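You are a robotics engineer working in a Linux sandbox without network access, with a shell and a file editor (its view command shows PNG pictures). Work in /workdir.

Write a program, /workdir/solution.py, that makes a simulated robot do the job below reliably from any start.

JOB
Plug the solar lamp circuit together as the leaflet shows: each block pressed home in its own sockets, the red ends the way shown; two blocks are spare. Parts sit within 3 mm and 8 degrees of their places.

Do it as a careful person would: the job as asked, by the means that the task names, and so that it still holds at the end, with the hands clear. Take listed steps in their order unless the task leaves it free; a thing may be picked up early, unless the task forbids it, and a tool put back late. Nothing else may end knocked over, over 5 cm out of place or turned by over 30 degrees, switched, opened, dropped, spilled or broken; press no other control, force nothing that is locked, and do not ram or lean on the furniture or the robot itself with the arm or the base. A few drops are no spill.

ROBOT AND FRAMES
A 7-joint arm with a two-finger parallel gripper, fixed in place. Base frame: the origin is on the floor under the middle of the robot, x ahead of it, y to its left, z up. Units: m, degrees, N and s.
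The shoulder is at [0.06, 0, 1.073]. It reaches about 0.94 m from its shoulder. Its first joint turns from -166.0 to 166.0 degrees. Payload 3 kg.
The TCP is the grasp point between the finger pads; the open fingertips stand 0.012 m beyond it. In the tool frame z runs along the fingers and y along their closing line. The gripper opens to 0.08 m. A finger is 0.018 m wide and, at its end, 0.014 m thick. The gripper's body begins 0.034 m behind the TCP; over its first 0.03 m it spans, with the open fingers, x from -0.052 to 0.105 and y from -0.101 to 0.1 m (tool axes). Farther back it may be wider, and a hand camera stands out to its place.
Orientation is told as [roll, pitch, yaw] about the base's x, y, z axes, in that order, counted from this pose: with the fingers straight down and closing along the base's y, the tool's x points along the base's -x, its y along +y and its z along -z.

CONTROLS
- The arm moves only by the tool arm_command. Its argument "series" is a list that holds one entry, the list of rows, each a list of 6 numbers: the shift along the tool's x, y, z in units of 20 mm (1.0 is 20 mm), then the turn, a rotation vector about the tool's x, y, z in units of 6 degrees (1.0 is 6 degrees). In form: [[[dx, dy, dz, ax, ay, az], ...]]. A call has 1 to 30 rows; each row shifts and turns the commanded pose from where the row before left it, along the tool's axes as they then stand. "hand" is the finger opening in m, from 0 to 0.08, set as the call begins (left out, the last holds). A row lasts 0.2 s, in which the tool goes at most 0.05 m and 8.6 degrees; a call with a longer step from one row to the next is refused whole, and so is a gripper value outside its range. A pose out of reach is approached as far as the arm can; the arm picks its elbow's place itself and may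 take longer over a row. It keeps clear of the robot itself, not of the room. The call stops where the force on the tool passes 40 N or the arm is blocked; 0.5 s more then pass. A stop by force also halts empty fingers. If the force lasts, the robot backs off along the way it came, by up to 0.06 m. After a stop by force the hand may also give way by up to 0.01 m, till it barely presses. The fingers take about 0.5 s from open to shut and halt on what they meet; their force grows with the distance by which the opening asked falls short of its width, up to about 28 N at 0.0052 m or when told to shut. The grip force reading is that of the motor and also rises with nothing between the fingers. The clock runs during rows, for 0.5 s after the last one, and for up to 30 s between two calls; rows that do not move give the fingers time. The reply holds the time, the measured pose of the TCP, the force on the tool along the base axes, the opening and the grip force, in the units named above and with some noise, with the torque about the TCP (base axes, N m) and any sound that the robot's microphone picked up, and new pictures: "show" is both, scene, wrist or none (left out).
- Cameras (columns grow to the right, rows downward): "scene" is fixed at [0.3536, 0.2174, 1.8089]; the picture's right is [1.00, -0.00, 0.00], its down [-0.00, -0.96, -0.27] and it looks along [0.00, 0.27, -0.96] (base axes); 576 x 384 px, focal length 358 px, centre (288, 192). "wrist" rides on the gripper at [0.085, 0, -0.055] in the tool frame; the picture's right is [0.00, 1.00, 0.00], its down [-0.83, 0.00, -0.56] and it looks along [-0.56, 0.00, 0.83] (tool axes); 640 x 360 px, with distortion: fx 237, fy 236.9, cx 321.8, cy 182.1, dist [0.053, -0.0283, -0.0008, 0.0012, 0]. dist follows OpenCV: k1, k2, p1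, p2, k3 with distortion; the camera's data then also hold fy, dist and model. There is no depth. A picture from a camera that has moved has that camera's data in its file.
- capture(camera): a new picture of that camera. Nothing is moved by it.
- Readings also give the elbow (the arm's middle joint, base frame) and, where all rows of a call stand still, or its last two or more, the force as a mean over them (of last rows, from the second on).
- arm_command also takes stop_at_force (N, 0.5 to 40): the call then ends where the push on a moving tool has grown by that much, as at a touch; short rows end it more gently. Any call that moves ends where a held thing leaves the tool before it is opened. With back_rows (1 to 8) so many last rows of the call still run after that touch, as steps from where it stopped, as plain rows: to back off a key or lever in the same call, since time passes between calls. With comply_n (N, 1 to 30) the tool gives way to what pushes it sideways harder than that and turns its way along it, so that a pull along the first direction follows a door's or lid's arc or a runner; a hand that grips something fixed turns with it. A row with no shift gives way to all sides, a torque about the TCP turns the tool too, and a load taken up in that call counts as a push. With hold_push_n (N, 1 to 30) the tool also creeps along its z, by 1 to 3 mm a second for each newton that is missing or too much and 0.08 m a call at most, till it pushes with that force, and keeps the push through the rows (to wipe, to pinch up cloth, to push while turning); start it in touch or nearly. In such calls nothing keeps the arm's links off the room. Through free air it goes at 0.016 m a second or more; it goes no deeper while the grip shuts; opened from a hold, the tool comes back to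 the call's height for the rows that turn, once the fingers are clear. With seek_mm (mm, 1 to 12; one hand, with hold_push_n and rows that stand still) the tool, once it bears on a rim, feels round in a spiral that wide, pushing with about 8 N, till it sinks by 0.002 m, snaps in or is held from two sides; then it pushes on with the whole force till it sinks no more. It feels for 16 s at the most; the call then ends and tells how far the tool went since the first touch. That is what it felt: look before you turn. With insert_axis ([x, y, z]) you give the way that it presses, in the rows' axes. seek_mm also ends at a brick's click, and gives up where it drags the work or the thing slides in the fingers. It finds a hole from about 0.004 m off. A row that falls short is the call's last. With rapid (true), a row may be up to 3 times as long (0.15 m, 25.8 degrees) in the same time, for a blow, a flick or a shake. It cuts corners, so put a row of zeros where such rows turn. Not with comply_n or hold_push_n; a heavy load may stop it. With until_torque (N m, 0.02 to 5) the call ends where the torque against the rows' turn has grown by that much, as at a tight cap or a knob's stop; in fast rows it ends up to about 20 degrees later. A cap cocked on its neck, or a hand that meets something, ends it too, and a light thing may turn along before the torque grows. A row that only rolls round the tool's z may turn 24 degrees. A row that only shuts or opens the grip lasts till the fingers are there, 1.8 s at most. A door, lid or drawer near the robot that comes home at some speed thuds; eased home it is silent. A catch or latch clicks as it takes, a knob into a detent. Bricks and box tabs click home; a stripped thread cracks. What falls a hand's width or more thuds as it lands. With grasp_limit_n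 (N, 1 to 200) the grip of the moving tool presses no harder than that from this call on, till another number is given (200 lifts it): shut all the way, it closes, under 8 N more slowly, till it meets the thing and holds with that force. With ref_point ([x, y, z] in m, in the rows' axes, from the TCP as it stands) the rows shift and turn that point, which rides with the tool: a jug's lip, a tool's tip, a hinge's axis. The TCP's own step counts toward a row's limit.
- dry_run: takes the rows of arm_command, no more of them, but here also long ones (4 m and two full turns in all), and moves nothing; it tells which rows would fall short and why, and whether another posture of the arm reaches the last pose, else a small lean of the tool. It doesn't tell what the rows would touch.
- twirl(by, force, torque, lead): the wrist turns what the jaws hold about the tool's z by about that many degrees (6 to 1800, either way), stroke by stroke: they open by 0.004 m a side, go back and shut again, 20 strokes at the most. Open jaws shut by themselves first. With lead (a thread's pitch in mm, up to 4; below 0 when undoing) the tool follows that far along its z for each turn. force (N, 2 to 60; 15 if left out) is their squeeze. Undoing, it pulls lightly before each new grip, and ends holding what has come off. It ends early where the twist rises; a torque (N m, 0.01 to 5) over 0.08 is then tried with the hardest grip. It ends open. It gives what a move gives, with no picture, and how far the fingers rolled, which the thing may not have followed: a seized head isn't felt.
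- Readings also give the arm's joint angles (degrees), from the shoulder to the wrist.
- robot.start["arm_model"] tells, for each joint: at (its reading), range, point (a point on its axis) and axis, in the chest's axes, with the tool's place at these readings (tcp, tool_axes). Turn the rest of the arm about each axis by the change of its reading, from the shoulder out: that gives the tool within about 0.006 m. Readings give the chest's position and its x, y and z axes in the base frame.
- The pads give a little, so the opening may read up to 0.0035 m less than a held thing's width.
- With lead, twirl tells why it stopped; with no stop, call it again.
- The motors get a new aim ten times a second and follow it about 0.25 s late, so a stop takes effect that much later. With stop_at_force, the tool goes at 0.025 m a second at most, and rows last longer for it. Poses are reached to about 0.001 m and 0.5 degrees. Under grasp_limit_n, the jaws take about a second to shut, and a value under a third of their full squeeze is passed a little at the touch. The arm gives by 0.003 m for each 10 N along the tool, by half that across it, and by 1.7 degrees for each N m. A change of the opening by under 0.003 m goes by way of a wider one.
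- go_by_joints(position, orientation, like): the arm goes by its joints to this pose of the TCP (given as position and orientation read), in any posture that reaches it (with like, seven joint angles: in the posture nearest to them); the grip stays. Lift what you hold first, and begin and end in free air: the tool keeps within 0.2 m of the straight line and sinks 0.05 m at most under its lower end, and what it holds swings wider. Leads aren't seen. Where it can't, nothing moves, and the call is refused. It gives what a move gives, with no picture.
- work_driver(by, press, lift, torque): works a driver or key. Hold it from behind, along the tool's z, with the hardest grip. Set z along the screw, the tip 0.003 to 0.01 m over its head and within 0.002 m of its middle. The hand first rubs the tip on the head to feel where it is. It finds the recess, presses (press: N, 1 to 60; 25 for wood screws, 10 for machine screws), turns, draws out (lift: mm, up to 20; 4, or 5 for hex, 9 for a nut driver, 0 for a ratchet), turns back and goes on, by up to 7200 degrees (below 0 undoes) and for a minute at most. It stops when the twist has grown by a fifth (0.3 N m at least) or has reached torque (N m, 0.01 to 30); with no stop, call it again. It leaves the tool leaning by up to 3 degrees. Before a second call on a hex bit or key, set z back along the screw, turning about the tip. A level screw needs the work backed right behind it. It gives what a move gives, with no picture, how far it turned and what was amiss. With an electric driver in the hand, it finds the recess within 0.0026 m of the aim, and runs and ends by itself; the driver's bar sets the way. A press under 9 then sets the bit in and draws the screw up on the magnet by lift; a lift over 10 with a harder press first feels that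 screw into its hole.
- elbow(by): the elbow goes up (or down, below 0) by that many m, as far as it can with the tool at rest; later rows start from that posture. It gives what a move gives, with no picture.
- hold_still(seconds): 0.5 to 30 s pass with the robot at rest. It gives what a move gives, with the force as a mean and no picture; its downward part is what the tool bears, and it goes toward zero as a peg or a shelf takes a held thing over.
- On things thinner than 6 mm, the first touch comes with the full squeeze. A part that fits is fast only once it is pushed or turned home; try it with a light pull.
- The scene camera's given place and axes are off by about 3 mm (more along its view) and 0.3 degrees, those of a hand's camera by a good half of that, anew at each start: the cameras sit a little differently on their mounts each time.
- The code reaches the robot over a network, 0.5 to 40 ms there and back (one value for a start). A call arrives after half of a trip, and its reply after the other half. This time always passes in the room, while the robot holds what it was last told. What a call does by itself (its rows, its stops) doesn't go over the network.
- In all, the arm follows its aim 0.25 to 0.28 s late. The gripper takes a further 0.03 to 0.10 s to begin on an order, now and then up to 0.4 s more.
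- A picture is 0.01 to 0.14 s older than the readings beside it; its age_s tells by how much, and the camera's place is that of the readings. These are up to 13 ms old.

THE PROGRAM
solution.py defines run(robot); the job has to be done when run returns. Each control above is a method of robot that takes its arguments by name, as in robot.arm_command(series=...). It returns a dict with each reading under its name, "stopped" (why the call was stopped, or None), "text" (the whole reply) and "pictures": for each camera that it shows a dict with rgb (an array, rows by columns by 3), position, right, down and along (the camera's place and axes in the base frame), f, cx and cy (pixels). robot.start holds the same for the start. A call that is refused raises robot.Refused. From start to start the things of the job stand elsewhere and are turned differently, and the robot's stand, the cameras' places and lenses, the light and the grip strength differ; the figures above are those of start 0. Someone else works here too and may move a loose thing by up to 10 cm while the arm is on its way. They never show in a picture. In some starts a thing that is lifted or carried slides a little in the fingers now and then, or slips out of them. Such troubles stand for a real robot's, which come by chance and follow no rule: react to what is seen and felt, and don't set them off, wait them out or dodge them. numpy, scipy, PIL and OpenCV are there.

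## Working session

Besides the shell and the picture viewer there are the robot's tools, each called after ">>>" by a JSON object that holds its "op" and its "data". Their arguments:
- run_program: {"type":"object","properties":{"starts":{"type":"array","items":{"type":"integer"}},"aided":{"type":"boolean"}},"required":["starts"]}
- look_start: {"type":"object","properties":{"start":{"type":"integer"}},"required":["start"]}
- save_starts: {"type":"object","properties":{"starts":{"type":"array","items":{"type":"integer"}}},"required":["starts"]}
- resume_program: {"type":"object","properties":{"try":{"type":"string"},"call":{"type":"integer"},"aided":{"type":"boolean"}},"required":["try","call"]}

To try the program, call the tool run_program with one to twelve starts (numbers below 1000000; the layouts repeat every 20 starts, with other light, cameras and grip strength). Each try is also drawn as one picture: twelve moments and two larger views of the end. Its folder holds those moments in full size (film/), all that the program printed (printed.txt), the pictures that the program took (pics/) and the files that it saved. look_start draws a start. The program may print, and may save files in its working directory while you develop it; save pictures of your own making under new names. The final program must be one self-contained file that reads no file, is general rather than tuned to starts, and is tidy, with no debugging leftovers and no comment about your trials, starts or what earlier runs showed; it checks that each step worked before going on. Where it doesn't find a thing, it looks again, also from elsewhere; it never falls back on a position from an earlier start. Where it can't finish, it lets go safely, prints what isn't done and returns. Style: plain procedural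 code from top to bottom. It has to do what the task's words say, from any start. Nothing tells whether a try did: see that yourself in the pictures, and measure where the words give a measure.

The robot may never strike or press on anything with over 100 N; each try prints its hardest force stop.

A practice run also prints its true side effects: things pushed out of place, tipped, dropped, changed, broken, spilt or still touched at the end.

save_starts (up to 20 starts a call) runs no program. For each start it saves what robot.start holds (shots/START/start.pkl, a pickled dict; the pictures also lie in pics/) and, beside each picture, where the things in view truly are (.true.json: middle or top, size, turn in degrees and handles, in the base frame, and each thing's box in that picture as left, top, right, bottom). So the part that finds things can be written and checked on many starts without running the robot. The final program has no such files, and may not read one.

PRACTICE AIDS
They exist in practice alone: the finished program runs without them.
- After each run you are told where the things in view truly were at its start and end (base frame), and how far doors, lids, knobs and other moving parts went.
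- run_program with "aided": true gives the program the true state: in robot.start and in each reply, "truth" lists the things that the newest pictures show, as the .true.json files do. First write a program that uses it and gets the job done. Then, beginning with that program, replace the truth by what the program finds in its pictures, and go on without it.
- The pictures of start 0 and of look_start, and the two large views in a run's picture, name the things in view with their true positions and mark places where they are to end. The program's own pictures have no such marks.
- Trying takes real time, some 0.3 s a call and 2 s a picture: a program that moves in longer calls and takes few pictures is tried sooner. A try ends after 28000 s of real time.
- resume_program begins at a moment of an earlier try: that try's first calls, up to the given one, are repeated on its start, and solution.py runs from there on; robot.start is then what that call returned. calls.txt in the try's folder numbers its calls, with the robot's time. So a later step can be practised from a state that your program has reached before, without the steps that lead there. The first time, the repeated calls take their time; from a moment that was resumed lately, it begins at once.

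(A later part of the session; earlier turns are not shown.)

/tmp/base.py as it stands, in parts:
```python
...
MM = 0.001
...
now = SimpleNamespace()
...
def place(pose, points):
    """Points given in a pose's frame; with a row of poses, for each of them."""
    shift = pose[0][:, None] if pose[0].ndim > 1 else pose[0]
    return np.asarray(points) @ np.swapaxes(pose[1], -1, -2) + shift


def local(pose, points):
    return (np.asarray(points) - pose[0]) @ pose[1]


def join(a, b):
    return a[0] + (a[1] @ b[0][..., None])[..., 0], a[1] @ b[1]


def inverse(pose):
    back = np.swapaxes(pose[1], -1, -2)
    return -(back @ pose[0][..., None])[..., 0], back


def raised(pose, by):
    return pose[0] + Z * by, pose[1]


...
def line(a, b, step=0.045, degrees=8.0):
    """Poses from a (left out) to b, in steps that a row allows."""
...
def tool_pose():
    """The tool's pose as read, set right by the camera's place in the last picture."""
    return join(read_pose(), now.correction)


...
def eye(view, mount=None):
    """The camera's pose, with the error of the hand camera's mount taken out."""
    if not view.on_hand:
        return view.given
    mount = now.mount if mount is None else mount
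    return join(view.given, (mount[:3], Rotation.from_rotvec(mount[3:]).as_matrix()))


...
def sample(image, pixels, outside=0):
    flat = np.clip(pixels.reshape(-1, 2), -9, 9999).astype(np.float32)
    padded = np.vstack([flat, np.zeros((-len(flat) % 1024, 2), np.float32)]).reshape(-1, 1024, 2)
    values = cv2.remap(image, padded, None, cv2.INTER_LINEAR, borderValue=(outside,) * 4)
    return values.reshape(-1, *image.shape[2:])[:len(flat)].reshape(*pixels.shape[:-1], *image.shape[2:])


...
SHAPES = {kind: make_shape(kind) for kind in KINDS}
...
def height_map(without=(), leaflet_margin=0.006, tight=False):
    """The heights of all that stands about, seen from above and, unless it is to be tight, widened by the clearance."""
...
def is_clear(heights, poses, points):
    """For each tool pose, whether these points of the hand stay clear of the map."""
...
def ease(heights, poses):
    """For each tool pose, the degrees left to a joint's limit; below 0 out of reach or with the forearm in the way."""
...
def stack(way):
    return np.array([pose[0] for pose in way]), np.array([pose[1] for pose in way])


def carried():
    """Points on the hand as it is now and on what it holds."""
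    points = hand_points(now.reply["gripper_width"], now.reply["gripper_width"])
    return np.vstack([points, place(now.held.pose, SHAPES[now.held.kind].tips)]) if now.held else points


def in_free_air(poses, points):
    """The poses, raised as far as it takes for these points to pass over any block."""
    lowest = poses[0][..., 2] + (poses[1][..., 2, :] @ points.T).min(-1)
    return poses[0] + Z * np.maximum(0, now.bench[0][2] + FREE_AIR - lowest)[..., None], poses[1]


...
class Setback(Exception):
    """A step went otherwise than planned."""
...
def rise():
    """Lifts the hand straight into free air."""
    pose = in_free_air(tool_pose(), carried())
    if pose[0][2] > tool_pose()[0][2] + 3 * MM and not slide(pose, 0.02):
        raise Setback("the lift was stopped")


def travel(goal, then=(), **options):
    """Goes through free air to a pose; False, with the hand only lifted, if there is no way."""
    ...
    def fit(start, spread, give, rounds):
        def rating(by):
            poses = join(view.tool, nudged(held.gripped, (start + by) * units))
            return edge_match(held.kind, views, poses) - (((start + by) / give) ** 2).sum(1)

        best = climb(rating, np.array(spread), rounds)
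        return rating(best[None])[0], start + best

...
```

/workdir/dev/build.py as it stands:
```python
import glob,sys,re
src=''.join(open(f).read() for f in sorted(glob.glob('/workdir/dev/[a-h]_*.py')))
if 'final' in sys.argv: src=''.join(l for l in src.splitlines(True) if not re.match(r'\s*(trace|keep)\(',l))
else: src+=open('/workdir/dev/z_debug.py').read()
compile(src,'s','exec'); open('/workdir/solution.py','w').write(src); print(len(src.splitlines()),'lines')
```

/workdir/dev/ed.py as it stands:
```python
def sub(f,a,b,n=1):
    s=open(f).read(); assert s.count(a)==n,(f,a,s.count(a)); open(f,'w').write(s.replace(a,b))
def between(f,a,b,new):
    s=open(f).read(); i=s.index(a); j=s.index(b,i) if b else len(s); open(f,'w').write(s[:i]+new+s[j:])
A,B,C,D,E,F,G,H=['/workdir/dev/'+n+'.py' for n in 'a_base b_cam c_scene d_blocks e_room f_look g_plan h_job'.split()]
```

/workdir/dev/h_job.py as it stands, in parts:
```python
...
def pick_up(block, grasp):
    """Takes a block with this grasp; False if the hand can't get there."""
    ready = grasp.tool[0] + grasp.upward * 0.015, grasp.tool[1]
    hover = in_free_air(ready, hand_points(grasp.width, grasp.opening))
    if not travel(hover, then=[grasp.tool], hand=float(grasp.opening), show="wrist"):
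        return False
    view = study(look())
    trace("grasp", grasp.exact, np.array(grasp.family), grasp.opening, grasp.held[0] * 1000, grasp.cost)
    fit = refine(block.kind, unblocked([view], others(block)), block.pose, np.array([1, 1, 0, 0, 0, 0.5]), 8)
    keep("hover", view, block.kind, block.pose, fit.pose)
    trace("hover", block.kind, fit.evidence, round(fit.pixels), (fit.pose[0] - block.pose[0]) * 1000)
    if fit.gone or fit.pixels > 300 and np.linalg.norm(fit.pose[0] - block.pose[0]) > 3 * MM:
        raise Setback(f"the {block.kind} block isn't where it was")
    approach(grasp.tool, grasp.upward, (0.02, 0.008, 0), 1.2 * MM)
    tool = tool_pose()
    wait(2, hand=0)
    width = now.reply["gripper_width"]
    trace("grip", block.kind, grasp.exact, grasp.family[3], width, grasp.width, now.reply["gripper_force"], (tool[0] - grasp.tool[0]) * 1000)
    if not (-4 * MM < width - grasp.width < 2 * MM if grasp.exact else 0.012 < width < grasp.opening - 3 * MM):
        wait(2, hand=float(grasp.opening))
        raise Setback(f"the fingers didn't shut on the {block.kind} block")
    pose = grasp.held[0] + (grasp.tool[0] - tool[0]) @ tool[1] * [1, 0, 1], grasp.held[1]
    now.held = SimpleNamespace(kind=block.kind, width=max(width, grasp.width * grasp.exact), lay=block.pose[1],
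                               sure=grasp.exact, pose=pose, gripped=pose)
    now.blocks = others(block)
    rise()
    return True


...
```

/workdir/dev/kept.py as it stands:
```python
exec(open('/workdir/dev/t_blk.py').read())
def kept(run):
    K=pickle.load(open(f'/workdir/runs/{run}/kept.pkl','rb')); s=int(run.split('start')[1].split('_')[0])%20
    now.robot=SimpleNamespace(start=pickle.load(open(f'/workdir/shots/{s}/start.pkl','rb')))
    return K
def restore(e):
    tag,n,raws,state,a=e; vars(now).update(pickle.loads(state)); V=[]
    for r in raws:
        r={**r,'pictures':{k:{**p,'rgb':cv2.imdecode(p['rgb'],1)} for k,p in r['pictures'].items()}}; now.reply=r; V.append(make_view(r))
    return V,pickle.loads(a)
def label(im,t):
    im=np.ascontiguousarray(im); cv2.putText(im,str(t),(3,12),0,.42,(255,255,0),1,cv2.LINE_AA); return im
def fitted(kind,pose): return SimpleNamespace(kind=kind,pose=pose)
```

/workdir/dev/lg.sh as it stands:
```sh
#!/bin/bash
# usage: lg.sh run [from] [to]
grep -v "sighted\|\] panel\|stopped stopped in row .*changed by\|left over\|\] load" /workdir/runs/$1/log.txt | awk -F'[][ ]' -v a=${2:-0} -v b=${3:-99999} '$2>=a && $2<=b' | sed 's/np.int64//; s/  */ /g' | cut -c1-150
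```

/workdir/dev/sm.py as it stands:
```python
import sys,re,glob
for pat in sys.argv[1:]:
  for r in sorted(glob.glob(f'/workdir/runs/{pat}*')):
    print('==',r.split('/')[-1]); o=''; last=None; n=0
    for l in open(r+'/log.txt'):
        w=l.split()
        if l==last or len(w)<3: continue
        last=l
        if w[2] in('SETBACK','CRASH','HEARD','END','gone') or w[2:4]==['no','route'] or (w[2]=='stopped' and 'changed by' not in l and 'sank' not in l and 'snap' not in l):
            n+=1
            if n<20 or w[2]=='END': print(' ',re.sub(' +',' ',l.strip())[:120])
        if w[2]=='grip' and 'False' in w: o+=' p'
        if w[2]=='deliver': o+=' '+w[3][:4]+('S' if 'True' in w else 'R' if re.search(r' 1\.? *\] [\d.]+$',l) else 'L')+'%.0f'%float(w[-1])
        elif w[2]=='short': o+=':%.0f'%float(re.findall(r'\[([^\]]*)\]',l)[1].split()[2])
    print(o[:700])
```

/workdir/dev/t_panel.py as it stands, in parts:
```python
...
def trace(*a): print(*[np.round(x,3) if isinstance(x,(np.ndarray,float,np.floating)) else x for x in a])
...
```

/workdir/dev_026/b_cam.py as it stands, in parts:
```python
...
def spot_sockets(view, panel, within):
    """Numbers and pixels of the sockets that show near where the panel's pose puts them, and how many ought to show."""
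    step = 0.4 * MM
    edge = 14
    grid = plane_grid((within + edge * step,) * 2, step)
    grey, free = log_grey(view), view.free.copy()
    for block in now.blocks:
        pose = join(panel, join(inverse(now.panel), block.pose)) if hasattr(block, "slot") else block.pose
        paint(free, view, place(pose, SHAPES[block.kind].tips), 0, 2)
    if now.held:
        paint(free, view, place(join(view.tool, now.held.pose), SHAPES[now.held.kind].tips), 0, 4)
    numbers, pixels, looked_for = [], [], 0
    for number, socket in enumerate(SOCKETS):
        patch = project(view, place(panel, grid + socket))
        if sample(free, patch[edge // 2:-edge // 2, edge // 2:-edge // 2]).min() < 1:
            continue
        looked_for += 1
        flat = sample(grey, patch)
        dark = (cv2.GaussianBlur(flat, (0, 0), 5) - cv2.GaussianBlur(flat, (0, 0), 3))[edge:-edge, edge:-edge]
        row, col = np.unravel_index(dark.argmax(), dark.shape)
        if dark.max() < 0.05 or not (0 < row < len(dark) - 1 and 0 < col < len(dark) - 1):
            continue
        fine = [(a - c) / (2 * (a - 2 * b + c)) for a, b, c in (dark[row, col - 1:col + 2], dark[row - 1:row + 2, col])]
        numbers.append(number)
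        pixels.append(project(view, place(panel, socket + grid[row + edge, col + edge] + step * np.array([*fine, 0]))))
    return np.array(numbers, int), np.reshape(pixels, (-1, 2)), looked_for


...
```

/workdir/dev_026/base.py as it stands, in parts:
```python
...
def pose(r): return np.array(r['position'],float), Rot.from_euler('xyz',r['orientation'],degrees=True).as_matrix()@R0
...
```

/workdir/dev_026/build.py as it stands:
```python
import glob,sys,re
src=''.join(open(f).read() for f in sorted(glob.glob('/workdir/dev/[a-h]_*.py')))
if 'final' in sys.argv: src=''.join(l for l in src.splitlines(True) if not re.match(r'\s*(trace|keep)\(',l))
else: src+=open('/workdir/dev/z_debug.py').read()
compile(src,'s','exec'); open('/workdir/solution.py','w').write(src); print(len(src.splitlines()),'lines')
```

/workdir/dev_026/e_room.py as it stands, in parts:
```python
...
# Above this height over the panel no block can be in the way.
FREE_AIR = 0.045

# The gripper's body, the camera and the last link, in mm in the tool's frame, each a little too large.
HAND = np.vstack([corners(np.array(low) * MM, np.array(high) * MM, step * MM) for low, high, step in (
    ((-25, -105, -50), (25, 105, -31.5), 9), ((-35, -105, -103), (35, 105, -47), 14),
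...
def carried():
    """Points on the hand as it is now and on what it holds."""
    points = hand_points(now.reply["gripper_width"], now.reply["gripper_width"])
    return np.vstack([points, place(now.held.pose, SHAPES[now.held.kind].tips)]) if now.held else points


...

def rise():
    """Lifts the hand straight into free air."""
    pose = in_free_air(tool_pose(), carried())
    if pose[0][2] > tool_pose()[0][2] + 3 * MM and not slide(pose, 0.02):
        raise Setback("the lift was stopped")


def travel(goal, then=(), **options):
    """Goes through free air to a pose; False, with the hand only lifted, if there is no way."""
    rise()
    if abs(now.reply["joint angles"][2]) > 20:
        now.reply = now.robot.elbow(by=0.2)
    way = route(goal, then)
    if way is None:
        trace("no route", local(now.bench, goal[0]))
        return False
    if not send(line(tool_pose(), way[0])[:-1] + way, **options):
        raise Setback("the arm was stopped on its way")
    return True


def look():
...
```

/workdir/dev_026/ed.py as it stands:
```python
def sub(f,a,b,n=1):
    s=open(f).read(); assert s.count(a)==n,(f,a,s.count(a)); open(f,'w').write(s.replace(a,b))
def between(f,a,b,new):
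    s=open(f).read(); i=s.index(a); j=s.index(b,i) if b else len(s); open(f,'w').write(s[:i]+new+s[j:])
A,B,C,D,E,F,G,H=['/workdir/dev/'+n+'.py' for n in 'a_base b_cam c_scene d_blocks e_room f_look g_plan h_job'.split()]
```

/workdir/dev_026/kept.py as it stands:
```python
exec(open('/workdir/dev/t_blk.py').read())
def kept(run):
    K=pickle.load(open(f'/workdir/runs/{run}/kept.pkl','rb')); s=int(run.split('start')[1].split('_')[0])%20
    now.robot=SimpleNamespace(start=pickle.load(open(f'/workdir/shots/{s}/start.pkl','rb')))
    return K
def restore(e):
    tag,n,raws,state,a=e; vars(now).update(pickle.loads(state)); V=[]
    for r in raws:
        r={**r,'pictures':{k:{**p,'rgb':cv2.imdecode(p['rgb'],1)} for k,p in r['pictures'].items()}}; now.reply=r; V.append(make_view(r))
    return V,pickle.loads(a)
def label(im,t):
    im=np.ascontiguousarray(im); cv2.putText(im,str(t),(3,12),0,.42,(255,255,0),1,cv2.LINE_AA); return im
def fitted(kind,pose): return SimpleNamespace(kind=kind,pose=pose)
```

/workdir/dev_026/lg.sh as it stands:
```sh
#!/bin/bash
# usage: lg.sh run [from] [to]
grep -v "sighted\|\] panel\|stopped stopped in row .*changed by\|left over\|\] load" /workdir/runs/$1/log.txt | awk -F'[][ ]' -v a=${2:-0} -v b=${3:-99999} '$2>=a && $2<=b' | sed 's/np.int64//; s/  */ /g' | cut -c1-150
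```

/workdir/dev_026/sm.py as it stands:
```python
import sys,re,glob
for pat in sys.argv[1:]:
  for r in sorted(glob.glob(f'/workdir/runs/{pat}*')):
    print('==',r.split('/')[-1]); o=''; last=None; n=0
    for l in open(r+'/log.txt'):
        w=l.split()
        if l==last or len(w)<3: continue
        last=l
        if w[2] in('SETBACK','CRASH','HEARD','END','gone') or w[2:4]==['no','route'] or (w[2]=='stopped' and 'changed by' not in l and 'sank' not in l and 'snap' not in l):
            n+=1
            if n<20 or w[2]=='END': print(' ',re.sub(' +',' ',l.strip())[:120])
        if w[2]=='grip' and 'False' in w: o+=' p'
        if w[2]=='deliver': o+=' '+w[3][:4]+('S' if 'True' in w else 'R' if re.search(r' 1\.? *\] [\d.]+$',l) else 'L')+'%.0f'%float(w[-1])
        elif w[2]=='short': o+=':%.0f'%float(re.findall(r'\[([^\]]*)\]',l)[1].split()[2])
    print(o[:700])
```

```bash
cd /workdir; python3 - <<'E'
exec(open('/workdir/dev/ed.py').read())
between(E,'def rise():','def travel(','''def rise():
    """Lifts the hand into free air. With a block in it, it slants away from the table's edge if there is room for that."""
    start, points = tool_pose(), carried()
    top = in_free_air(start, points)
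    if top[0][2] < start[0][2] + 3 * MM:
        return
    way, inward = line(start, top, 0.02), SAFE_INSIDE - local(now.bench, start[0])[1]
    if now.held and inward > 0.02 and len(way) > 1:
        heights = height_map()
        for part in (1, 0.5):
            goal = top[0] + now.bench[1][:, 1] * inward * part, top[1]
            swept = stack(line(raised(start, 0.007), goal, 0.004))
            if is_clear(heights, swept, points).all() and ease(heights, swept).min() > 2:
                way = way[:1] + line(way[0], goal, 0.025)
                trace("slant", inward * part)
                break
    if not send(way):
        raise Setback("the lift was stopped")


''')
sub(E,'''FREE_AIR = 0.045
''','''FREE_AIR = 0.045
# From this line of the bench on, a block that falls is well away from the table's edge.
SAFE_INSIDE = -0.07
''')
sub(E,'''    return np.vstack([points, place(now.held.pose, SHAPES[now.held.kind].tips)]) if now.held else points
''','''    if not now.held:
        return points
    shape = SHAPES[now.held.kind]
    return np.vstack([points, place(now.held.pose, shape.tips), place(now.held.pose, shape.faces[::3, :3])])
''')
sub(B,'''        if sample(free, patch[edge // 2:-edge // 2, edge // 2:-edge // 2]).min() < 1:
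''','''        sight = local(panel, eye(view)[0]) - socket
        if sight[2] < 0.25 * np.linalg.norm(sight) or sample(free, patch[edge // 2:-edge // 2, edge // 2:-edge // 2]).min() < 1:
''')
sub(H,'''    if fit.gone or fit.pixels > 300 and np.linalg.norm(fit.pose[0] - block.pose[0]) > 3 * MM:
''','''    sight = block.pose[0] - eye(view)[0]
    aside = np.linalg.norm(np.cross(sight, fit.pose[0] - block.pose[0])) / np.linalg.norm(sight)
    if fit.gone or fit.pixels > 300 and aside > 3 * MM:
''')
E
python3 dev/build.py; python3 - <<'E'
exec(open('/workdir/dev/kept.py').read())
import glob
def send(way,**k): print('   rows',[np.round(local(now.bench,p[0])*1000).astype(int).tolist() for p in way]); return True
n=m=0
for run in ('027_start92','027_start47','027_start64','027_start50','027_start59'):
  K=kept(run)
  for e,nx in zip(K,K[1:]):
    if e[0]=='hover' and nx[0]=='held':
        (v,),(kind,p0,p1)=restore(e); (v,),_=restore(nx)
        t=join(p0,inverse(now.held.gripped)); tool_pose=lambda:t
        if local(now.bench,t[0])[1]<-0.09: print(run,e[1],kind,local(now.bench,t[0]).round(3)); t0=time.time(); rise()
E
```

```text
1832 lines
027_start92 39 link [-0.139 -0.136  0.008]
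slant 0.066
   rows [[-139, -136, 24], [-139, -120, 37], [-139, -103, 49], [-139, -87, 62], [-139, -70, 75]]
027_start92 218 link [ 0.249 -0.128 -0.005]
slant 0.029
   rows [[249, -128, 12], [249, -119, 29], [249, -109, 46], [249, -99, 62]]
027_start92 243 link [ 0.221 -0.138 -0.005]
slant 0.068
   rows [[221, -138, 12], [221, -121, 24], [221, -104, 37], [221, -87, 49], [221, -70, 62]]
027_start92 272 link [ 0.179 -0.127 -0.006]
   rows [[179, -127, 11], [179, -127, 28], [179, -127, 45], [179, -127, 61]]
027_start92 359 link [ 0.178 -0.12  -0.001]
slant 0.05
   rows [[178, -120, 15], [178, -104, 32], [178, -87, 49], [178, -70, 66]]
027_start92 384 link [-0.192 -0.133  0.006]
slant 0.063
   rows [[-192, -133, 22], [-192, -118, 35], [-192, -102, 47], [-192, -86, 60], [-192, -70, 73]]
027_start47 41 link [-0.027 -0.164  0.008]
slant 0.094
   rows [[-27, -164, 25], [-27, -145, 35], [-27, -126, 45], [-27, -107, 55], [-27, -89, 65], [-27, -70, 75]]
027_start47 69 link [ 0.201 -0.145  0.008]
slant 0.075
   rows [[201, -145, 24], [201, -126, 37], [201, -107, 50], [201, -89, 62], [201, -70, 75]]
027_start47 98 link [ 0.018 -0.127  0.008]
slant 0.057
   rows [[18, -127, 24], [18, -113, 37], [18, -98, 49], [18, -84, 62], [18, -70, 75]]
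027_start47 125 link [ 0.357 -0.114  0.008]
slant 0.022
   rows [[357, -114, 24], [357, -107, 41], [357, -100, 58], [357, -92, 75]]
027_start47 154 link [-0.211 -0.146  0.009]
slant 0.076
   rows [[-211, -146, 25], [-211, -127, 38], [-211, -108, 50], [-211, -89, 63], [-211, -70, 76]]
027_start47 214 diode [ 0.072 -0.168  0.008]
slant 0.098
   rows [[72, -168, 25], [72, -148, 35], [72, -129, 45], [72, -109, 55], [72, -90, 65], [72, -70, 75]]
027_start47 301 capacitor [-0.097 -0.139  0.008]
slant 0.069
   rows [[-97, -139, 24], [-97, -122, 37], [-97, -105, 50], [-97, -87, 62], [-97, -70, 75]]
027_start47 328 lamp [ 0.267 -0.161  0.008]
slant 0.091
   rows [[267, -161, 25], [267, -143, 35], [267, -125, 45], [267, -106, 55], [267, -88, 65], [267, -70, 75]]
027_start64 42 link [-0.077 -0.128  0.009]
slant 0.058
   rows [[-77, -128, 25], [-77, -114, 38], [-77, -99, 50], [-77, -85, 63], [-77, -70, 76]]
027_start64 70 link [-0.122 -0.126  0.008]
slant 0.056
   rows [[-122, -126, 25], [-122, -112, 37], [-122, -98, 50], [-122, -84, 62], [-122, -70, 75]]
027_start64 100 link [-0.192 -0.124  0.008]
slant 0.054
   rows [[-192, -124, 24], [-192, -106, 41], [-192, -88, 58], [-192, -70, 75]]
027_start64 131 link [ 0.167 -0.131  0.008]
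slant 0.061
   rows [[167, -131, 25], [167, -116, 38], [167, -101, 50], [167, -85, 63], [167, -70, 75]]
027_start64 164 link [ 0.319 -0.15   0.008]
slant 0.08
   rows [[319, -150, 24], [319, -130, 37], [319, -110, 50], [319, -90, 62], [319, -70, 75]]
027_start64 301 diode [-0.128 -0.139 -0.003]
slant 0.069
   rows [[-128, -139, 13], [-128, -122, 26], [-128, -105, 39], [-128, -87, 51], [-128, -70, 64]]
027_start64 420 capacitor [-0.246 -0.147  0.009]
slant 0.077
   rows [[-246, -147, 25], [-246, -127, 38], [-246, -108, 51], [-246, -89, 63], [-246, -70, 76]]
027_start64 503 resistor [-0.16  -0.139 -0.005]
slant 0.069
   rows [[-160, -139, 12], [-160, -122, 25], [-160, -104, 37], [-160, -87, 50], [-160, -70, 62]]
027_start50 37 link [-0.129 -0.14   0.008]
slant 0.07
   rows [[-129, -140, 24], [-129, -123, 37], [-129, -105, 50], [-129, -88, 62], [-129, -70, 75]]
027_start50 97 link [-0.239 -0.16   0.008]
slant 0.09
   rows [[-239, -160, 25], [-239, -142, 35], [-239, -124, 45], [-239, -106, 55], [-239, -88, 65], [-239, -70, 75]]
027_start50 126 link [ 0.032 -0.133  0.008]
slant 0.063
   rows [[32, -133, 25], [32, -117, 38], [32, -102, 50], [32, -86, 63], [32, -70, 75]]
027_start50 157 link [ 0.282 -0.117  0.007]
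slant 0.047
   rows [[282, -117, 24], [282, -101, 41], [282, -86, 57], [282, -70, 74]]
027_start50 251 solar [-0.283 -0.126  0.008]
slant 0.056
   rows [[-283, -126, 25], [-283, -112, 37], [-283, -98, 50], [-283, -84, 62], [-283, -70, 75]]
027_start50 339 lamp [ 0.108 -0.119  0.008]
slant 0.049
   rows [[108, -119, 24], [108, -103, 41], [108, -86, 58], [108, -70, 75]]
027_start50 398 resistor [-0.2   -0.14  -0.004]
slant 0.07
   rows [[-200, -140, 13], [-200, -123, 26], [-200, -105, 38], [-200, -88, 51], [-200, -70, 63]]
027_start59 64 link [ 0.078 -0.16   0.008]
slant 0.09
   rows [[78, -160, 25], [78, -142, 35], [78, -124, 45], [78, -106, 55], [78, -88, 65], [78, -70, 75]]
027_start59 124 link [-0.412 -0.154 -0.001]
slant 0.084
   rows [[-412, -154, 18], [-412, -137, 29], [-412, -120, 40], [-412, -103, 52], [-412, -87, 63], [-412, -70, 75]]
027_start59 306 fuse [ 0.282 -0.152  0.008]
slant 0.082
   rows [[282, -152, 24], [282, -132, 37], [282, -111, 50], [282, -91, 62], [282, -70, 75]]
027_start59 334 capacitor [-0.249 -0.188 -0.004]
slant 0.118
   rows [[-249, -188, 15], [-249, -168, 25], [-249, -148, 34], [-249, -129, 44], [-249, -109, 53], [-249, -90, 63], [-249, -70, 72]]
027_start59 359 capacitor [-0.184 -0.144 -0.003]
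slant 0.074
   rows [[-184, -144, 14], [-184, -125, 26], [-184, -107, 39], [-184, -88, 52], [-184, -70, 64]]
027_start59 450 resistor [-0.066 -0.158  0.008]
slant 0.088
   rows [[-66, -158, 25], [-66, -140, 35], [-66, -123, 45], [-66, -105, 55], [-66, -88, 65], [-66, -70, 75]]
```

>>> {"op": "run_program", "data": {"starts": [112,73,57,40,63,69,66,55]}}

```text
start 112: the program ran to its end; ended at 1245 s after 610 calls; force stops 0; side effects: none; picture: runs/029_start112/film.png
truly, at the start (base frame, m): solar block middle [0.132, 0.771, 0.778], turned -134.0 degrees; diode block middle [0.235, 0.502, 0.78], turned -50.0 degrees; capacitor block middle [0.034, 0.782, 0.759], turned -117.0 degrees; fuse block middle [0.704, 0.349, 0.78], turned -159.0 degrees; resistor block middle [0.349, 0.425, 0.78], turned -55.0 degrees; lamp block middle [0.609, 0.493, 0.783], turned 57.0 degrees; link block middle [0.289, 0.641, 0.777], turned -126.0 degrees; link block middle [0.466, 0.407, 0.766], turned 32.0 degrees; link block middle [0.161, 0.74, 0.777], turned 162.0 degrees; link block middle [0.629, 0.313, 0.777], turned 135.0 degrees; link block middle [0.209, 0.547, 0.777], turned -35.0 degrees; link block middle [0.778, 0.453, 0.768], turned -74.0 degrees; circuit work board middle [0.385, 0.527, 0.762], turned -45.0 degrees; socket panel middle [0.403, 0.544, 0.77], turned -45.0 degrees
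truly, at the end (base frame, m): solar block middle [0.36, 0.629, 0.786], turned 45.0 degrees; diode block middle [0.403, 0.629, 0.788], turned 135.0 degrees; capacitor block middle [0.403, 0.586, 0.791], turned 45.0 degrees; fuse block middle [0.445, 0.587, 0.788], turned 135.0 degrees; resistor block middle [0.488, 0.502, 0.788], turned 45.0 degrees; lamp block middle [0.445, 0.459, 0.791], turned 45.0 degrees; link block middle [0.403, 0.459, 0.785], turned -45.0 degrees; link block middle [0.36, 0.544, 0.785], turned -134.0 degrees; link block middle [0.318, 0.586, 0.785], turned 45.0 degrees; link block middle [0.36, 0.502, 0.785], turned -45.0 degrees; link block middle [0.318, 0.544, 0.785], turned -45.0 degrees; link block middle [0.488, 0.544, 0.785], turned -46.0 degrees; socket panel middle [0.403, 0.544, 0.77], turned -45.0 degrees; circuit work board middle [0.386, 0.527, 0.762], turned -45.0 degrees; spare lamp block middle [0.227, 0.777, 0.785], turned -45.0 degrees; circuit leaflet middle [0.58, 0.807, 0.883], turned -27.0 degrees
Setback: the fuse block has slid in the fingers
All twelve blocks are plugged in.

start 73: the program ran to its end; ended at 1794 s after 895 calls; force stops 0; side effects: none; picture: runs/029_start73/film.png
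truly, at the start (base frame, m): solar block middle [0.024, 0.788, 0.768], turned -109.0 degrees; diode block middle [0.47, 0.372, 0.78], turned -148.0 degrees; capacitor block middle [-0.063, 0.654, 0.765], turned -17.0 degrees; fuse block middle [0.599, 0.404, 0.78], turned 19.0 degrees; resistor block middle [0.327, 0.803, 0.759], turned 53.0 degrees; lamp block middle [0.526, 0.338, 0.783], turned 148.0 degrees; link block middle [0.356, 0.685, 0.777], turned 122.0 degrees; link block middle [0.409, 0.308, 0.777], turned 51.0 degrees; link block middle [0.395, 0.64, 0.777], turned 166.0 degrees; link block middle [0.153, 0.544, 0.777], turned 137.0 degrees; link block middle [0.069, 0.522, 0.757], turned 78.0 degrees; link block middle [0.407, 0.461, 0.777], turned 179.0 degrees
truly, at the end (base frame, m): solar block middle [0.254, 0.664, 0.786], turned 45.0 degrees; diode block middle [0.297, 0.664, 0.788], turned 135.0 degrees; capacitor block middle [0.296, 0.622, 0.791], turned 45.0 degrees; fuse block middle [0.339, 0.621, 0.788], turned -45.0 degrees; resistor block middle [0.388, 0.374, 0.782], turned -45.0 degrees; lamp block middle [0.339, 0.494, 0.791], turned 45.0 degrees; link block middle [0.254, 0.579, 0.785], turned -136.0 degrees; link block middle [0.212, 0.579, 0.785], turned 135.0 degrees; link block middle [0.212, 0.622, 0.785], turned 45.0 degrees; link block middle [0.254, 0.537, 0.785], turned 135.0 degrees; link block middle [0.381, 0.579, 0.785], turned 135.0 degrees; link block middle [0.296, 0.494, 0.785], turned 135.0 degrees; spare resistor block middle [0.484, 0.28, 0.782], turned -45.0 degrees; circuit work board middle [0.279, 0.562, 0.762], turned -45.0 degrees; socket panel middle [0.296, 0.579, 0.77], turned -45.0 degrees
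Setback: the resistor block doesn't go into the rail
Setback: the resistor block doesn't go into the rail
Setback: the resistor block doesn't go into the rail
Setback: the hand met something
Setback: the hand met something
Setback: the resistor block doesn't go into the rail
Setback: the resistor block doesn't go into the rail
Setback: the resistor block doesn't go into the rail
Setback: the resistor block doesn't go into the rail
Setback: the resistor block doesn't go into the rail
Setback: the resistor block doesn't go into the rail
Setback: the hand met something
Setback: the resistor block doesn't go into the rail
Setback: the resistor block doesn't go into the rail
Setback: the resistor block doesn't go into the rail
Setback: the resistor block doesn't go into the rail
Setback: the resistor block doesn't go into the rail
Setback: the resistor block doesn't go into the rail
Not done: the resistor block at (90, 30) mm on the panel.

start 57: the program ran to its end; ended at 886 s after 438 calls; force stops 0; side effects: none; picture: runs/029_start57/film.png
truly, at the start (base frame, m): solar block middle [0.037, 0.792, 0.769], turned -58.0 degrees; diode block middle [0.566, 0.543, 0.78], turned -17.0 degrees; capacitor block middle [0.274, 0.815, 0.782], turned -108.0 degrees; fuse block middle [0.707, 0.349, 0.78], turned -27.0 degrees; resistor block middle [0.179, 0.712, 0.78], turned -98.0 degrees; lamp block middle [0.736, 0.432, 0.765], turned -2.0 degrees; link block middle [0.198, 0.581, 0.777], turned -166.0 degrees; link block middle [0.569, 0.486, 0.777], turned 125.0 degrees; link block middle [0.452, 0.374, 0.779], turned -179.0 degrees; link block middle [0.462, 0.264, 0.777], turned 159.0 degrees; link block middle [0.289, 0.47, 0.777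], turned -159.0 degrees; link block middle [0.615, 0.279, 0.777], turned 161.0 degrees; spare resistor block middle [0.59, 0.245, 0.782], turned -45.0 degrees; socket panel middle [0.403, 0.544, 0.77], turned -45.0 degrees; circuit work board middle [0.385, 0.527, 0.762], turned -45.0 degrees
truly, at the end (base frame, m): solar block middle [0.361, 0.629, 0.786], turned 45.0 degrees; diode block middle [0.403, 0.629, 0.788], turned 135.0 degrees; capacitor block middle [0.403, 0.586, 0.791], turned 45.0 degrees; fuse block middle [0.446, 0.586, 0.788], turned 134.0 degrees; resistor block middle [0.488, 0.501, 0.788], turned 45.0 degrees; lamp block middle [0.445, 0.459, 0.791], turned 45.0 degrees; link block middle [0.318, 0.587, 0.785], turned -135.0 degrees; link block middle [0.488, 0.544, 0.785], turned 135.0 degrees; link block middle [0.403, 0.459, 0.785], turned 135.0 degrees; link block middle [0.318, 0.544, 0.785], turned -45.0 degrees; link block middle [0.361, 0.502, 0.785], turned 135.0 degrees; link block middle [0.361, 0.544, 0.785], turned -135.0 degrees; socket panel middle [0.403, 0.544, 0.77], turned -45.0 degrees; circuit work board middle [0.385, 0.527, 0.762], turned -45.0 degrees; circuit leaflet middle [0.626, 0.757, 0.883], turned -28.0 degrees; spare lamp block middle [0.227, 0.777, 0.785], turned -45.0 degrees
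All twelve blocks are plugged in.

start 40: the program ran to its end; ended at 795 s after 391 calls; force stops 0; side effects: none; picture: runs/029_start40/film.png
truly, at the start (base frame, m): solar block middle [0.153, 0.699, 0.778], turned -132.0 degrees; diode block middle [0.305, 0.544, 0.78], turned -146.0 degrees; capacitor block middle [0.288, 0.798, 0.784], turned 75.0 degrees; fuse block middle [0.566, 0.272, 0.78], turned -149.0 degrees; resistor block middle [0.12, 0.66, 0.78], turned 169.0 degrees; lamp block middle [0.508, 0.319, 0.783], turned -119.0 degrees; link block middle [0.17, 0.629, 0.777], turned 0.0 degrees; link block middle [0.687, 0.395, 0.777], turned -165.0 degrees; link block middle [0.092, 0.735, 0.777], turned 134.0 degrees; link block middle [0.713, 0.44, 0.777], turned -67.0 degrees; link block middle [0.307, 0.746, 0.779], turned -68.0 degrees; link block middle [0.716, 0.496, 0.768], turned -180.0 degrees; circuit work board middle [0.385, 0.598, 0.762], turned -45.0 degrees; socket panel middle [0.403, 0.615, 0.77], turned -45.0 degrees; spare resistor block middle [0.59, 0.315, 0.782], turned -45.0 degrees
truly, at the end (base frame, m): solar block middle [0.36, 0.7, 0.786], turned 45.0 degrees; diode block middle [0.403, 0.7, 0.788], turned 135.0 degrees; capacitor block middle [0.403, 0.657, 0.791], turned 45.0 degrees; fuse block middle [0.445, 0.657, 0.788], turned -45.0 degrees; resistor block middle [0.487, 0.572, 0.788], turned -135.0 degrees; lamp block middle [0.445, 0.53, 0.791], turned 45.0 degrees; link block middle [0.318, 0.615, 0.785], turned -45.0 degrees; link block middle [0.402, 0.53, 0.785], turned -45.0 degrees; link block middle [0.36, 0.572, 0.785], turned 135.0 degrees; link block middle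 [0.36, 0.615, 0.785], turned -135.0 degrees; link block middle [0.318, 0.657, 0.785], turned -135.0 degrees; link block middle [0.487, 0.614, 0.785], turned -45.0 degrees; socket panel middle [0.402, 0.615, 0.77], turned -45.0 degrees; circuit work board middle [0.385, 0.598, 0.762], turned -45.0 degrees; circuit leaflet middle [0.563, 0.843, 0.883], turned -52.0 degrees; spare lamp block middle [0.227, 0.848, 0.785], turned -45.0 degrees
All twelve blocks are plugged in.

start 63: the program ran to its end; ended at 1093 s after 536 calls; force stops 0; side effects: none; picture: runs/029_start63/film.png
truly, at the start (base frame, m): solar block middle [0.206, 0.486, 0.778], turned 71.0 degrees; diode block middle [0.289, 0.345, 0.78], turned 139.0 degrees; capacitor block middle [0.105, 0.571, 0.782], turned -153.0 degrees; fuse block middle [0.494, 0.216, 0.78], turned -154.0 degrees; resistor block middle [0.211, 0.663, 0.78], turned 23.0 degrees; lamp block middle [0.723, 0.313, 0.783], turned -10.0 degrees; link block middle [0.029, 0.718, 0.757], turned 89.0 degrees; link block middle [0.521, 0.375, 0.777], turned -100.0 degrees; link block middle [0.064, 0.721, 0.757], turned 146.0 degrees; link block middle [0.482, 0.342, 0.777], turned 172.0 degrees; link block middle [0.025, 0.617, 0.777], turned -128.0 degrees; link block middle [0.591, 0.221, 0.777], turned -67.0 degrees; socket panel middle [0.403, 0.474, 0.77], turned -45.0 degrees; circuit work board middle [0.385, 0.456, 0.762], turned -45.0 degrees; spare resistor block middle [0.59, 0.174, 0.782], turned -45.0 degrees
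truly, at the end (base frame, m): solar block middle [0.36, 0.558, 0.786], turned 45.0 degrees; diode block middle [0.403, 0.558, 0.788], turned 135.0 degrees; capacitor block middle [0.402, 0.516, 0.791], turned 45.0 degrees; fuse block middle [0.445, 0.516, 0.788], turned -45.0 degrees; resistor block middle [0.487, 0.431, 0.788], turned 45.0 degrees; lamp block middle [0.445, 0.388, 0.791], turned 45.0 degrees; link block middle [0.36, 0.473, 0.785], turned -135.0 degrees; link block middle [0.402, 0.388, 0.785], turned -45.0 degrees; link block middle [0.487, 0.473, 0.785], turned 134.0 degrees; link block middle [0.318, 0.473, 0.785], turned -45.0 degrees; link block middle [0.318, 0.516, 0.785], turned -135.0 degrees; link block middle [0.36, 0.431, 0.785], turned -45.0 degrees; socket panel middle [0.402, 0.473, 0.77], turned -45.0 degrees; circuit work board middle [0.385, 0.456, 0.762], turned -45.0 degrees; circuit leaflet middle [0.592, 0.672, 0.883], turned -40.0 degrees; spare lamp block middle [0.227, 0.706, 0.785], turned -45.0 degrees
Setback: the arm was stopped on its way
The link block has slipped out.
Setback: the lift was stopped
The capacitor block has slipped out.
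All twelve blocks are plugged in.

start 69: the program ran to its end; ended at 974 s after 477 calls; force stops 0; side effects: none; picture: runs/029_start69/film.png
truly, at the start (base frame, m): solar block middle [-0.001, 0.767, 0.769], turned 40.0 degrees; diode block middle [0.555, 0.463, 0.781], turned -136.0 degrees; capacitor block middle [0.215, 0.834, 0.782], turned 129.0 degrees; fuse block middle [0.238, 0.511, 0.78], turned -108.0 degrees; resistor block middle [0.151, 0.605, 0.78], turned -77.0 degrees; lamp block middle [0.534, 0.528, 0.783], turned -144.0 degrees; link block middle [0.495, 0.742, 0.768], turned 130.0 degrees; link block middle [0.427, 0.307, 0.777], turned 27.0 degrees; link block middle [0.194, 0.694, 0.777], turned 67.0 degrees; link block middle [0.487, 0.361, 0.779], turned -129.0 degrees; link block middle [0.275, 0.781, 0.777], turned -40.0 degrees; link block middle [0.373, 0.352, 0.777], turned 122.0 degrees; spare resistor block middle [0.554, 0.28, 0.782], turned -45.0 degrees; socket panel middle [0.368, 0.58, 0.77], turned -45.0 degrees; circuit work board middle [0.35, 0.562, 0.762], turned -45.0 degrees
truly, at the end (base frame, m): solar block middle [0.325, 0.664, 0.786], turned 45.0 degrees; diode block middle [0.367, 0.664, 0.788], turned 135.0 degrees; capacitor block middle [0.367, 0.622, 0.791], turned 45.0 degrees; fuse block middle [0.41, 0.622, 0.788], turned -45.0 degrees; resistor block middle [0.452, 0.537, 0.788], turned -135.0 degrees; lamp block middle [0.41, 0.494, 0.791], turned 45.0 degrees; link block middle [0.452, 0.579, 0.785], turned -45.0 degrees; link block middle [0.283, 0.579, 0.785], turned 135.0 degrees; link block middle [0.283, 0.622, 0.785], turned 45.0 degrees; link block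 middle [0.367, 0.494, 0.785], turned -45.0 degrees; link block middle [0.325, 0.579, 0.785], turned 45.0 degrees; link block middle [0.325, 0.537, 0.785], turned 135.0 degrees; socket panel middle [0.367, 0.579, 0.77], turned -45.0 degrees; circuit work board middle [0.35, 0.562, 0.762], turned -45.0 degrees; circuit leaflet middle [0.634, 0.736, 0.883], turned -51.0 degrees; spare lamp block middle [0.192, 0.812, 0.785], turned -45.0 degrees
All twelve blocks are plugged in.

start 66: the program ran to its end; ended at 1152 s after 566 calls; force stops 0; side effects: none; picture: runs/029_start66/film.png
truly, at the start (base frame, m): solar block middle [0.134, 0.52, 0.778], turned -47.0 degrees; diode block middle [0.58, 0.226, 0.78], turned -52.0 degrees; capacitor block middle [0.066, 0.751, 0.773], turned -42.0 degrees; fuse block middle [0.381, 0.628, 0.761], turned -163.0 degrees; resistor block middle [0.31, 0.326, 0.78], turned -162.0 degrees; lamp block middle [0.423, 0.32, 0.783], turned -2.0 degrees; link block middle [0.269, 0.644, 0.777], turned 128.0 degrees; link block middle [0.489, 0.257, 0.777], turned -156.0 degrees; link block middle [0.471, 0.506, 0.777], turned -41.0 degrees; link block middle [0.222, 0.399, 0.777], turned 128.0 degrees; link block middle [0.036, 0.558, 0.777], turned 155.0 degrees; link block middle [0.295, 0.222, 0.768], turned -71.0 degrees; spare resistor block middle [0.519, 0.174, 0.782], turned -45.0 degrees
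truly, at the end (base frame, m): solar block middle [0.289, 0.558, 0.786], turned 45.0 degrees; diode block middle [0.332, 0.558, 0.788], turned 135.0 degrees; capacitor block middle [0.332, 0.516, 0.791], turned 45.0 degrees; fuse block middle [0.374, 0.516, 0.788], turned 135.0 degrees; resistor block middle [0.416, 0.43, 0.788], turned 45.0 degrees; lamp block middle [0.373, 0.388, 0.791], turned 45.0 degrees; link block middle [0.289, 0.474, 0.785], turned 45.0 degrees; link block middle [0.247, 0.474, 0.785], turned -45.0 degrees; link block middle [0.247, 0.516, 0.785], turned 45.0 degrees; link block middle [0.331, 0.389, 0.785], turned 135.0 degrees; link block middle [0.289, 0.431, 0.785], turned 135.0 degrees; link block middle [0.416, 0.473, 0.785], turned -45.0 degrees; socket panel middle [0.331, 0.473, 0.77], turned -45.0 degrees; circuit work board middle [0.315, 0.456, 0.762], turned -45.0 degrees; circuit leaflet middle [0.433, 0.744, 0.883], turned -45.0 degrees; spare lamp block middle [0.156, 0.706, 0.785], turned -45.0 degrees
The fuse block has slipped out.
All twelve blocks are plugged in.

start 55: the program ran to its end; ended at 871 s after 447 calls; force stops 0; side effects: none; picture: runs/029_start55/film.png
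truly, at the start (base frame, m): solar block middle [0.11, 0.52, 0.778], turned 151.0 degrees; diode block middle [0.5, 0.274, 0.78], turned -128.0 degrees; capacitor block middle [0.013, 0.595, 0.782], turned 67.0 degrees; fuse block middle [0.4, 0.28, 0.782], turned 17.0 degrees; resistor block middle [0.17, 0.751, 0.78], turned -64.0 degrees; lamp block middle [0.465, 0.294, 0.783], turned 61.0 degrees; link block middle [0.152, 0.598, 0.777], turned -20.0 degrees; link block middle [0.272, 0.35, 0.777], turned -108.0 degrees; link block middle [0.354, 0.612, 0.777], turned 41.0 degrees; link block middle [0.34, 0.734, 0.768], turned 153.0 degrees; link block middle [0.063, 0.674, 0.777], turned -104.0 degrees; link block middle [0.323, 0.284, 0.777], turned -55.0 degrees; circuit work board middle [0.279, 0.491, 0.762], turned -45.0 degrees; socket panel middle [0.297, 0.509, 0.77], turned -45.0 degrees; spare resistor block middle [0.484, 0.209, 0.782], turned -45.0 degrees
truly, at the end (base frame, m): solar block middle [0.254, 0.593, 0.786], turned 45.0 degrees; diode block middle [0.297, 0.593, 0.788], turned 135.0 degrees; capacitor block middle [0.296, 0.551, 0.791], turned 45.0 degrees; fuse block middle [0.339, 0.55, 0.788], turned 135.0 degrees; resistor block middle [0.381, 0.465, 0.788], turned 45.0 degrees; lamp block middle [0.338, 0.423, 0.791], turned 44.0 degrees; link block middle [0.254, 0.466, 0.785], turned -45.0 degrees; link block middle [0.211, 0.509, 0.785], turned -46.0 degrees; link block middle [0.254, 0.508, 0.785], turned -135.0 degrees; link block middle [0.381, 0.508, 0.785], turned 134.0 degrees; link block middle [0.212, 0.551, 0.785], turned 45.0 degrees; link block middle [0.296, 0.423, 0.785], turned -45.0 degrees; socket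 panel middle [0.296, 0.508, 0.77], turned -45.0 degrees; circuit work board middle [0.279, 0.492, 0.762], turned -45.0 degrees; spare lamp block middle [0.121, 0.742, 0.785], turned -45.0 degrees; circuit leaflet middle [0.482, 0.767, 0.883], turned -34.0 degrees
All twelve blocks are plugged in.
```

```bash
cd /workdir; python3 dev/sm.py 029 | grep -v "rail$" | cut -c1-420; n=$(grep -n "inspected resistor" runs/029_start73/log.txt | head -1 | sed 's/.*:\[\([0-9]*\) .*/\1/'); dev/lg.sh 029_start73 $n $((n+110)) | grep -v sockets
```

```text
== 029_start112
  [452 929s] SETBACK the fuse block has slid in the fingers
  [610 1245s] END cpu 201 left 0
 linkS1:0 linkS0:-0 linkS1:0 linkS1:0 linkL5:0 linkL43:0 linkR40:2 linkS1:0 linkL25:0 linkL55:-1 linkS55:12:0 diodS10:0 solaS1:1 fuseS0 fuseS1:12:-0 capaL0:-0 capaR40:1 capaS0:1 lampS1:13:0 resiS0:13:0
== 029_start40
  [391 795s] END cpu 147 left 0
 linkS1:0 linkS1:12:0 linkS1:0 linkS3:0 linkS1:0 linkS15:13:0 diodS0:0 solaS4:1 fuseS1:0 capaS15:0 lampS0:0 resiS0:0
== 029_start55
  [447 871s] END cpu 155 left 0
 linkS0:1 linkS12:15:1 linkS11:-0 linkS10:13:1 linkS1:0 linkL12:-0 linkL50:0 linkS60:-1 diodS0:0 solaS4:1 fuseS2:1 capaS1:0 lampS1:0 resiS10:13:0
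== 029_start57
  [438 886s] END cpu 156 left 0
 linkS1:0 linkS0:0 linkS1:-0 linkS1:0 linkS5:0 linkS1:0 diodS1:-0 solaS5:13:1 fuseS0:-0 capaS20:-0 lampL4:-0 lampR64:-0 lampS1:0 resiS0:0
== 029_start63
  [245 514s] stopped stopped in row 12: the held thing left the tool; the commanded pose is now the measured one [-0.9, -0
  [245 514s] SETBACK the arm was stopped on its way
  [379 785s] stopped stopped in row 7: the held thing left the tool; the commanded pose is now the measured one [0.1, -0.6
  [379 785s] SETBACK the lift was stopped
  [536 1093s] END cpu 188 left 0
 linkS0:0 linkS0:0 linkS0:0 linkS1:1 linkR40:9:-4 linkS1:12:-0 linkL5:-0 linkR56 linkS60:-0 diodS0:0 solaS1:0 fuseS0:0 capaL20:-1 capaR65:0 capaS0:0 lampS1:0 resiS0:12:0
== 029_start66
  [566 1152s] END cpu 180 left 0
 linkS1:-0 linkS1:1 linkS1:14:1 linkS1:1 linkS1:-0 linkL50:-1 linkS60:-1 diodS0:0 solaS0:14:1 p p fuseL5:-0 fuseL0:1 fuseL45:2 fuseR35:8:-4 fuseS1:13:0 capaS0:1 lampS1:0 resiS0:0
== 029_start69
  [477 974s] END cpu 167 left 0
 linkS1:13:0 linkS0:0 linkS0:0 linkS1:13:0 linkS16:1 linkL31:3 linkL55:1 linkR70:0 linkS1:0 diodS5:0 solaS1:13:0 fuseS1:0 capaS24:0 lampS0:-0 resiS1:12:0
== 029_start73
  [576 1193s] SETBACK the hand met something
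  [584 1203s] SETBACK the hand met something
  [745 1493s] SETBACK the hand met something
  [895 1794s] END cpu 178 left 1
 linkS1:-0 linkS0:-0 linkS0:12:0 linkS6:0 linkS1:0 linkS28:0 diodS1:0 p solaL0:2 solaR64:6:-3 solaS2:13:0 fuseS1:12:1 capaS25:12:-0 lampS1:-0 p resiL20:-0 resiL25:0 resiR64:9:-4 resiR1:10:10:10:10:10:10 resiR1:10:10:10:10:10:10 resiR1:10:10:10:10:10:10 resiR1 resiR1 resiR1:10:10:10:10:10:10 resiR1:10:10:10:10:10:10 resiR1:10:10:10:10:10:10 resiR1:10:10:10:10:10:10 resiR1:10:10:10:10:10:10 resiR1:10:10:10:10:10:10 res
[409 852s] inspected resistor 7.9 [-0.142 0.179 -0.022] [-0. 1. 0.] -127.4
[412 862s] grasp False [ -0.8 0.7 0. -20. ] 0.05 [ 5.1 4.8 14.1] 1.4
[412 862s] hover resistor 8.2 3025 [-0.324 -0.119 0. ]
[416 870s] grip resistor False -20 0.021 0.022 34.1 [ 0.619 -0.158 -0.205]
[418 873s] deliver resistor False [ 0.2 -0.03 -0.013] [0. 1. 0.] 20.0
[423 885s] short resistor [-0.3 3.4 -0.1] True : the force on the tool changed b
[434 905s] inspected resistor 6.8 [ 0.2 -0.025 -0.013] [0. 1. 0.] -49.9
[438 916s] grasp True [ 0.6 -0.8 0. -25. ] 0.042 [4.2 0. 9.1] -0.981
[438 916s] hover resistor 6.8 3416 [0.116 0.366 0. ]
[442 924s] grip resistor True -25 0.029 0.03 34.1 [-0.928 -0.756 0.014]
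[444 926s] held resistor 129 [-0.1 -0.2 0.5] far 2 [-0.1 -0.3 1.1]
[444 926s] deliver resistor False [ 0.22 -0.03 -0.013] [0. 1. 0.] 25.3
[450 939s] short resistor [0.8 0.3 0.1] True : the force on the tool changed b
[461 958s] inspected resistor 6.4 [ 0.22 -0.03 -0.013] [-0. 1. -0.] -70.8
[464 964s] grasp True [ -0.3 0.9 0. -25. ] 0.042 [ 0.6 0. 10.8] -0.397
[464 964s] hover resistor 5.6 3017 [-0.397 -0.253 0. ]
[468 972s] grip resistor True -25 0.029 0.03 34.9 [ 0.325 0.146 -0.739]
[470 975s] held resistor 107 [-0.3 -0. 1.2] far 4 [-0.6 0.3 1.7]
[470 975s] deliver resistor False [ 0.21 -0.08 0.009] [0. 0. 1.] 64.3
[473 980s] held resistor 103 [-0.3 0.3 -1.9] far 23 [-1.8 1.5 -4. ]
[475 985s] held resistor 106 [-0.2 0.3 -2. ] far 22 [-1.9 1.5 -4. ]
[480 991s] short resistor [ 0.7 -0.1 8.9] True the force on the tool changed by
[481 1002s] stopped stopped in row 3: it sank and bears again, or is held from two sides; the commanded pose is now the measured one [-0.8, -2.0, 1.6]
[481 1002s] short resistor [ 4.3 1.8 -4.5] True it sank and bears again, or is h
[491 1020s] inspected resistor 6.1 [ 0.214 -0.079 0.005] [-0.014 0.007 1. ] -43.8
[493 1029s] grasp True [0.692 0.722 0.007 0. ] 0.03 [-0. 0. 5.] -2.4
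[493 1029s] hover resistor 5.9 2216 [ 0.105 -0.44 0. ]
[497 1036s] grip resistor True 0 0.018 0.018 34.0 [ 0.237 -0.011 -0.823]
[499 1039s] held resistor -40 [-0.3 -0.1 0.5] far 64 [ 0.5 13.7 2.9]
[499 1039s] deliver resistor False [ 0.227 -0.08 0.009] [0. 0. 1.] 0.815
[506 1054s] short resistor [ 0.4 0.1 10.2] True the force on the tool changed by
[507 1059s] stopped stopped in row 3: it sank and bears again, or is held from two sides; the commanded pose is now the measured one [-0.7, -0.1, 1.0]
[507 1059s] short resistor [-0.7 -1.8 10.2] True it sank and bears again, or is h
[512 1066s] short resistor [ 0.4 -1. 10.3] True the force on the tool changed by
[513 1072s] stopped stopped in row 3: it sank and bears again, or is held from two sides; the commanded pose is now the measured one [0.6, -0.3, 1.4]
[513 1072s] short resistor [ 1.2 0.7 10.4] True it sank and bears again, or is h
[518 1079s] short resistor [-0.6 0. 9.9] True the force on the tool changed by
[519 1085s] stopped stopped in row 3: it sank and bears again, or is held from two sides; the commanded pose is now the measured one [0.7, 0.0, 0.5]
[519 1085s] short resistor [-0.5 0.8 9.9] True it sank and bears again, or is h
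```

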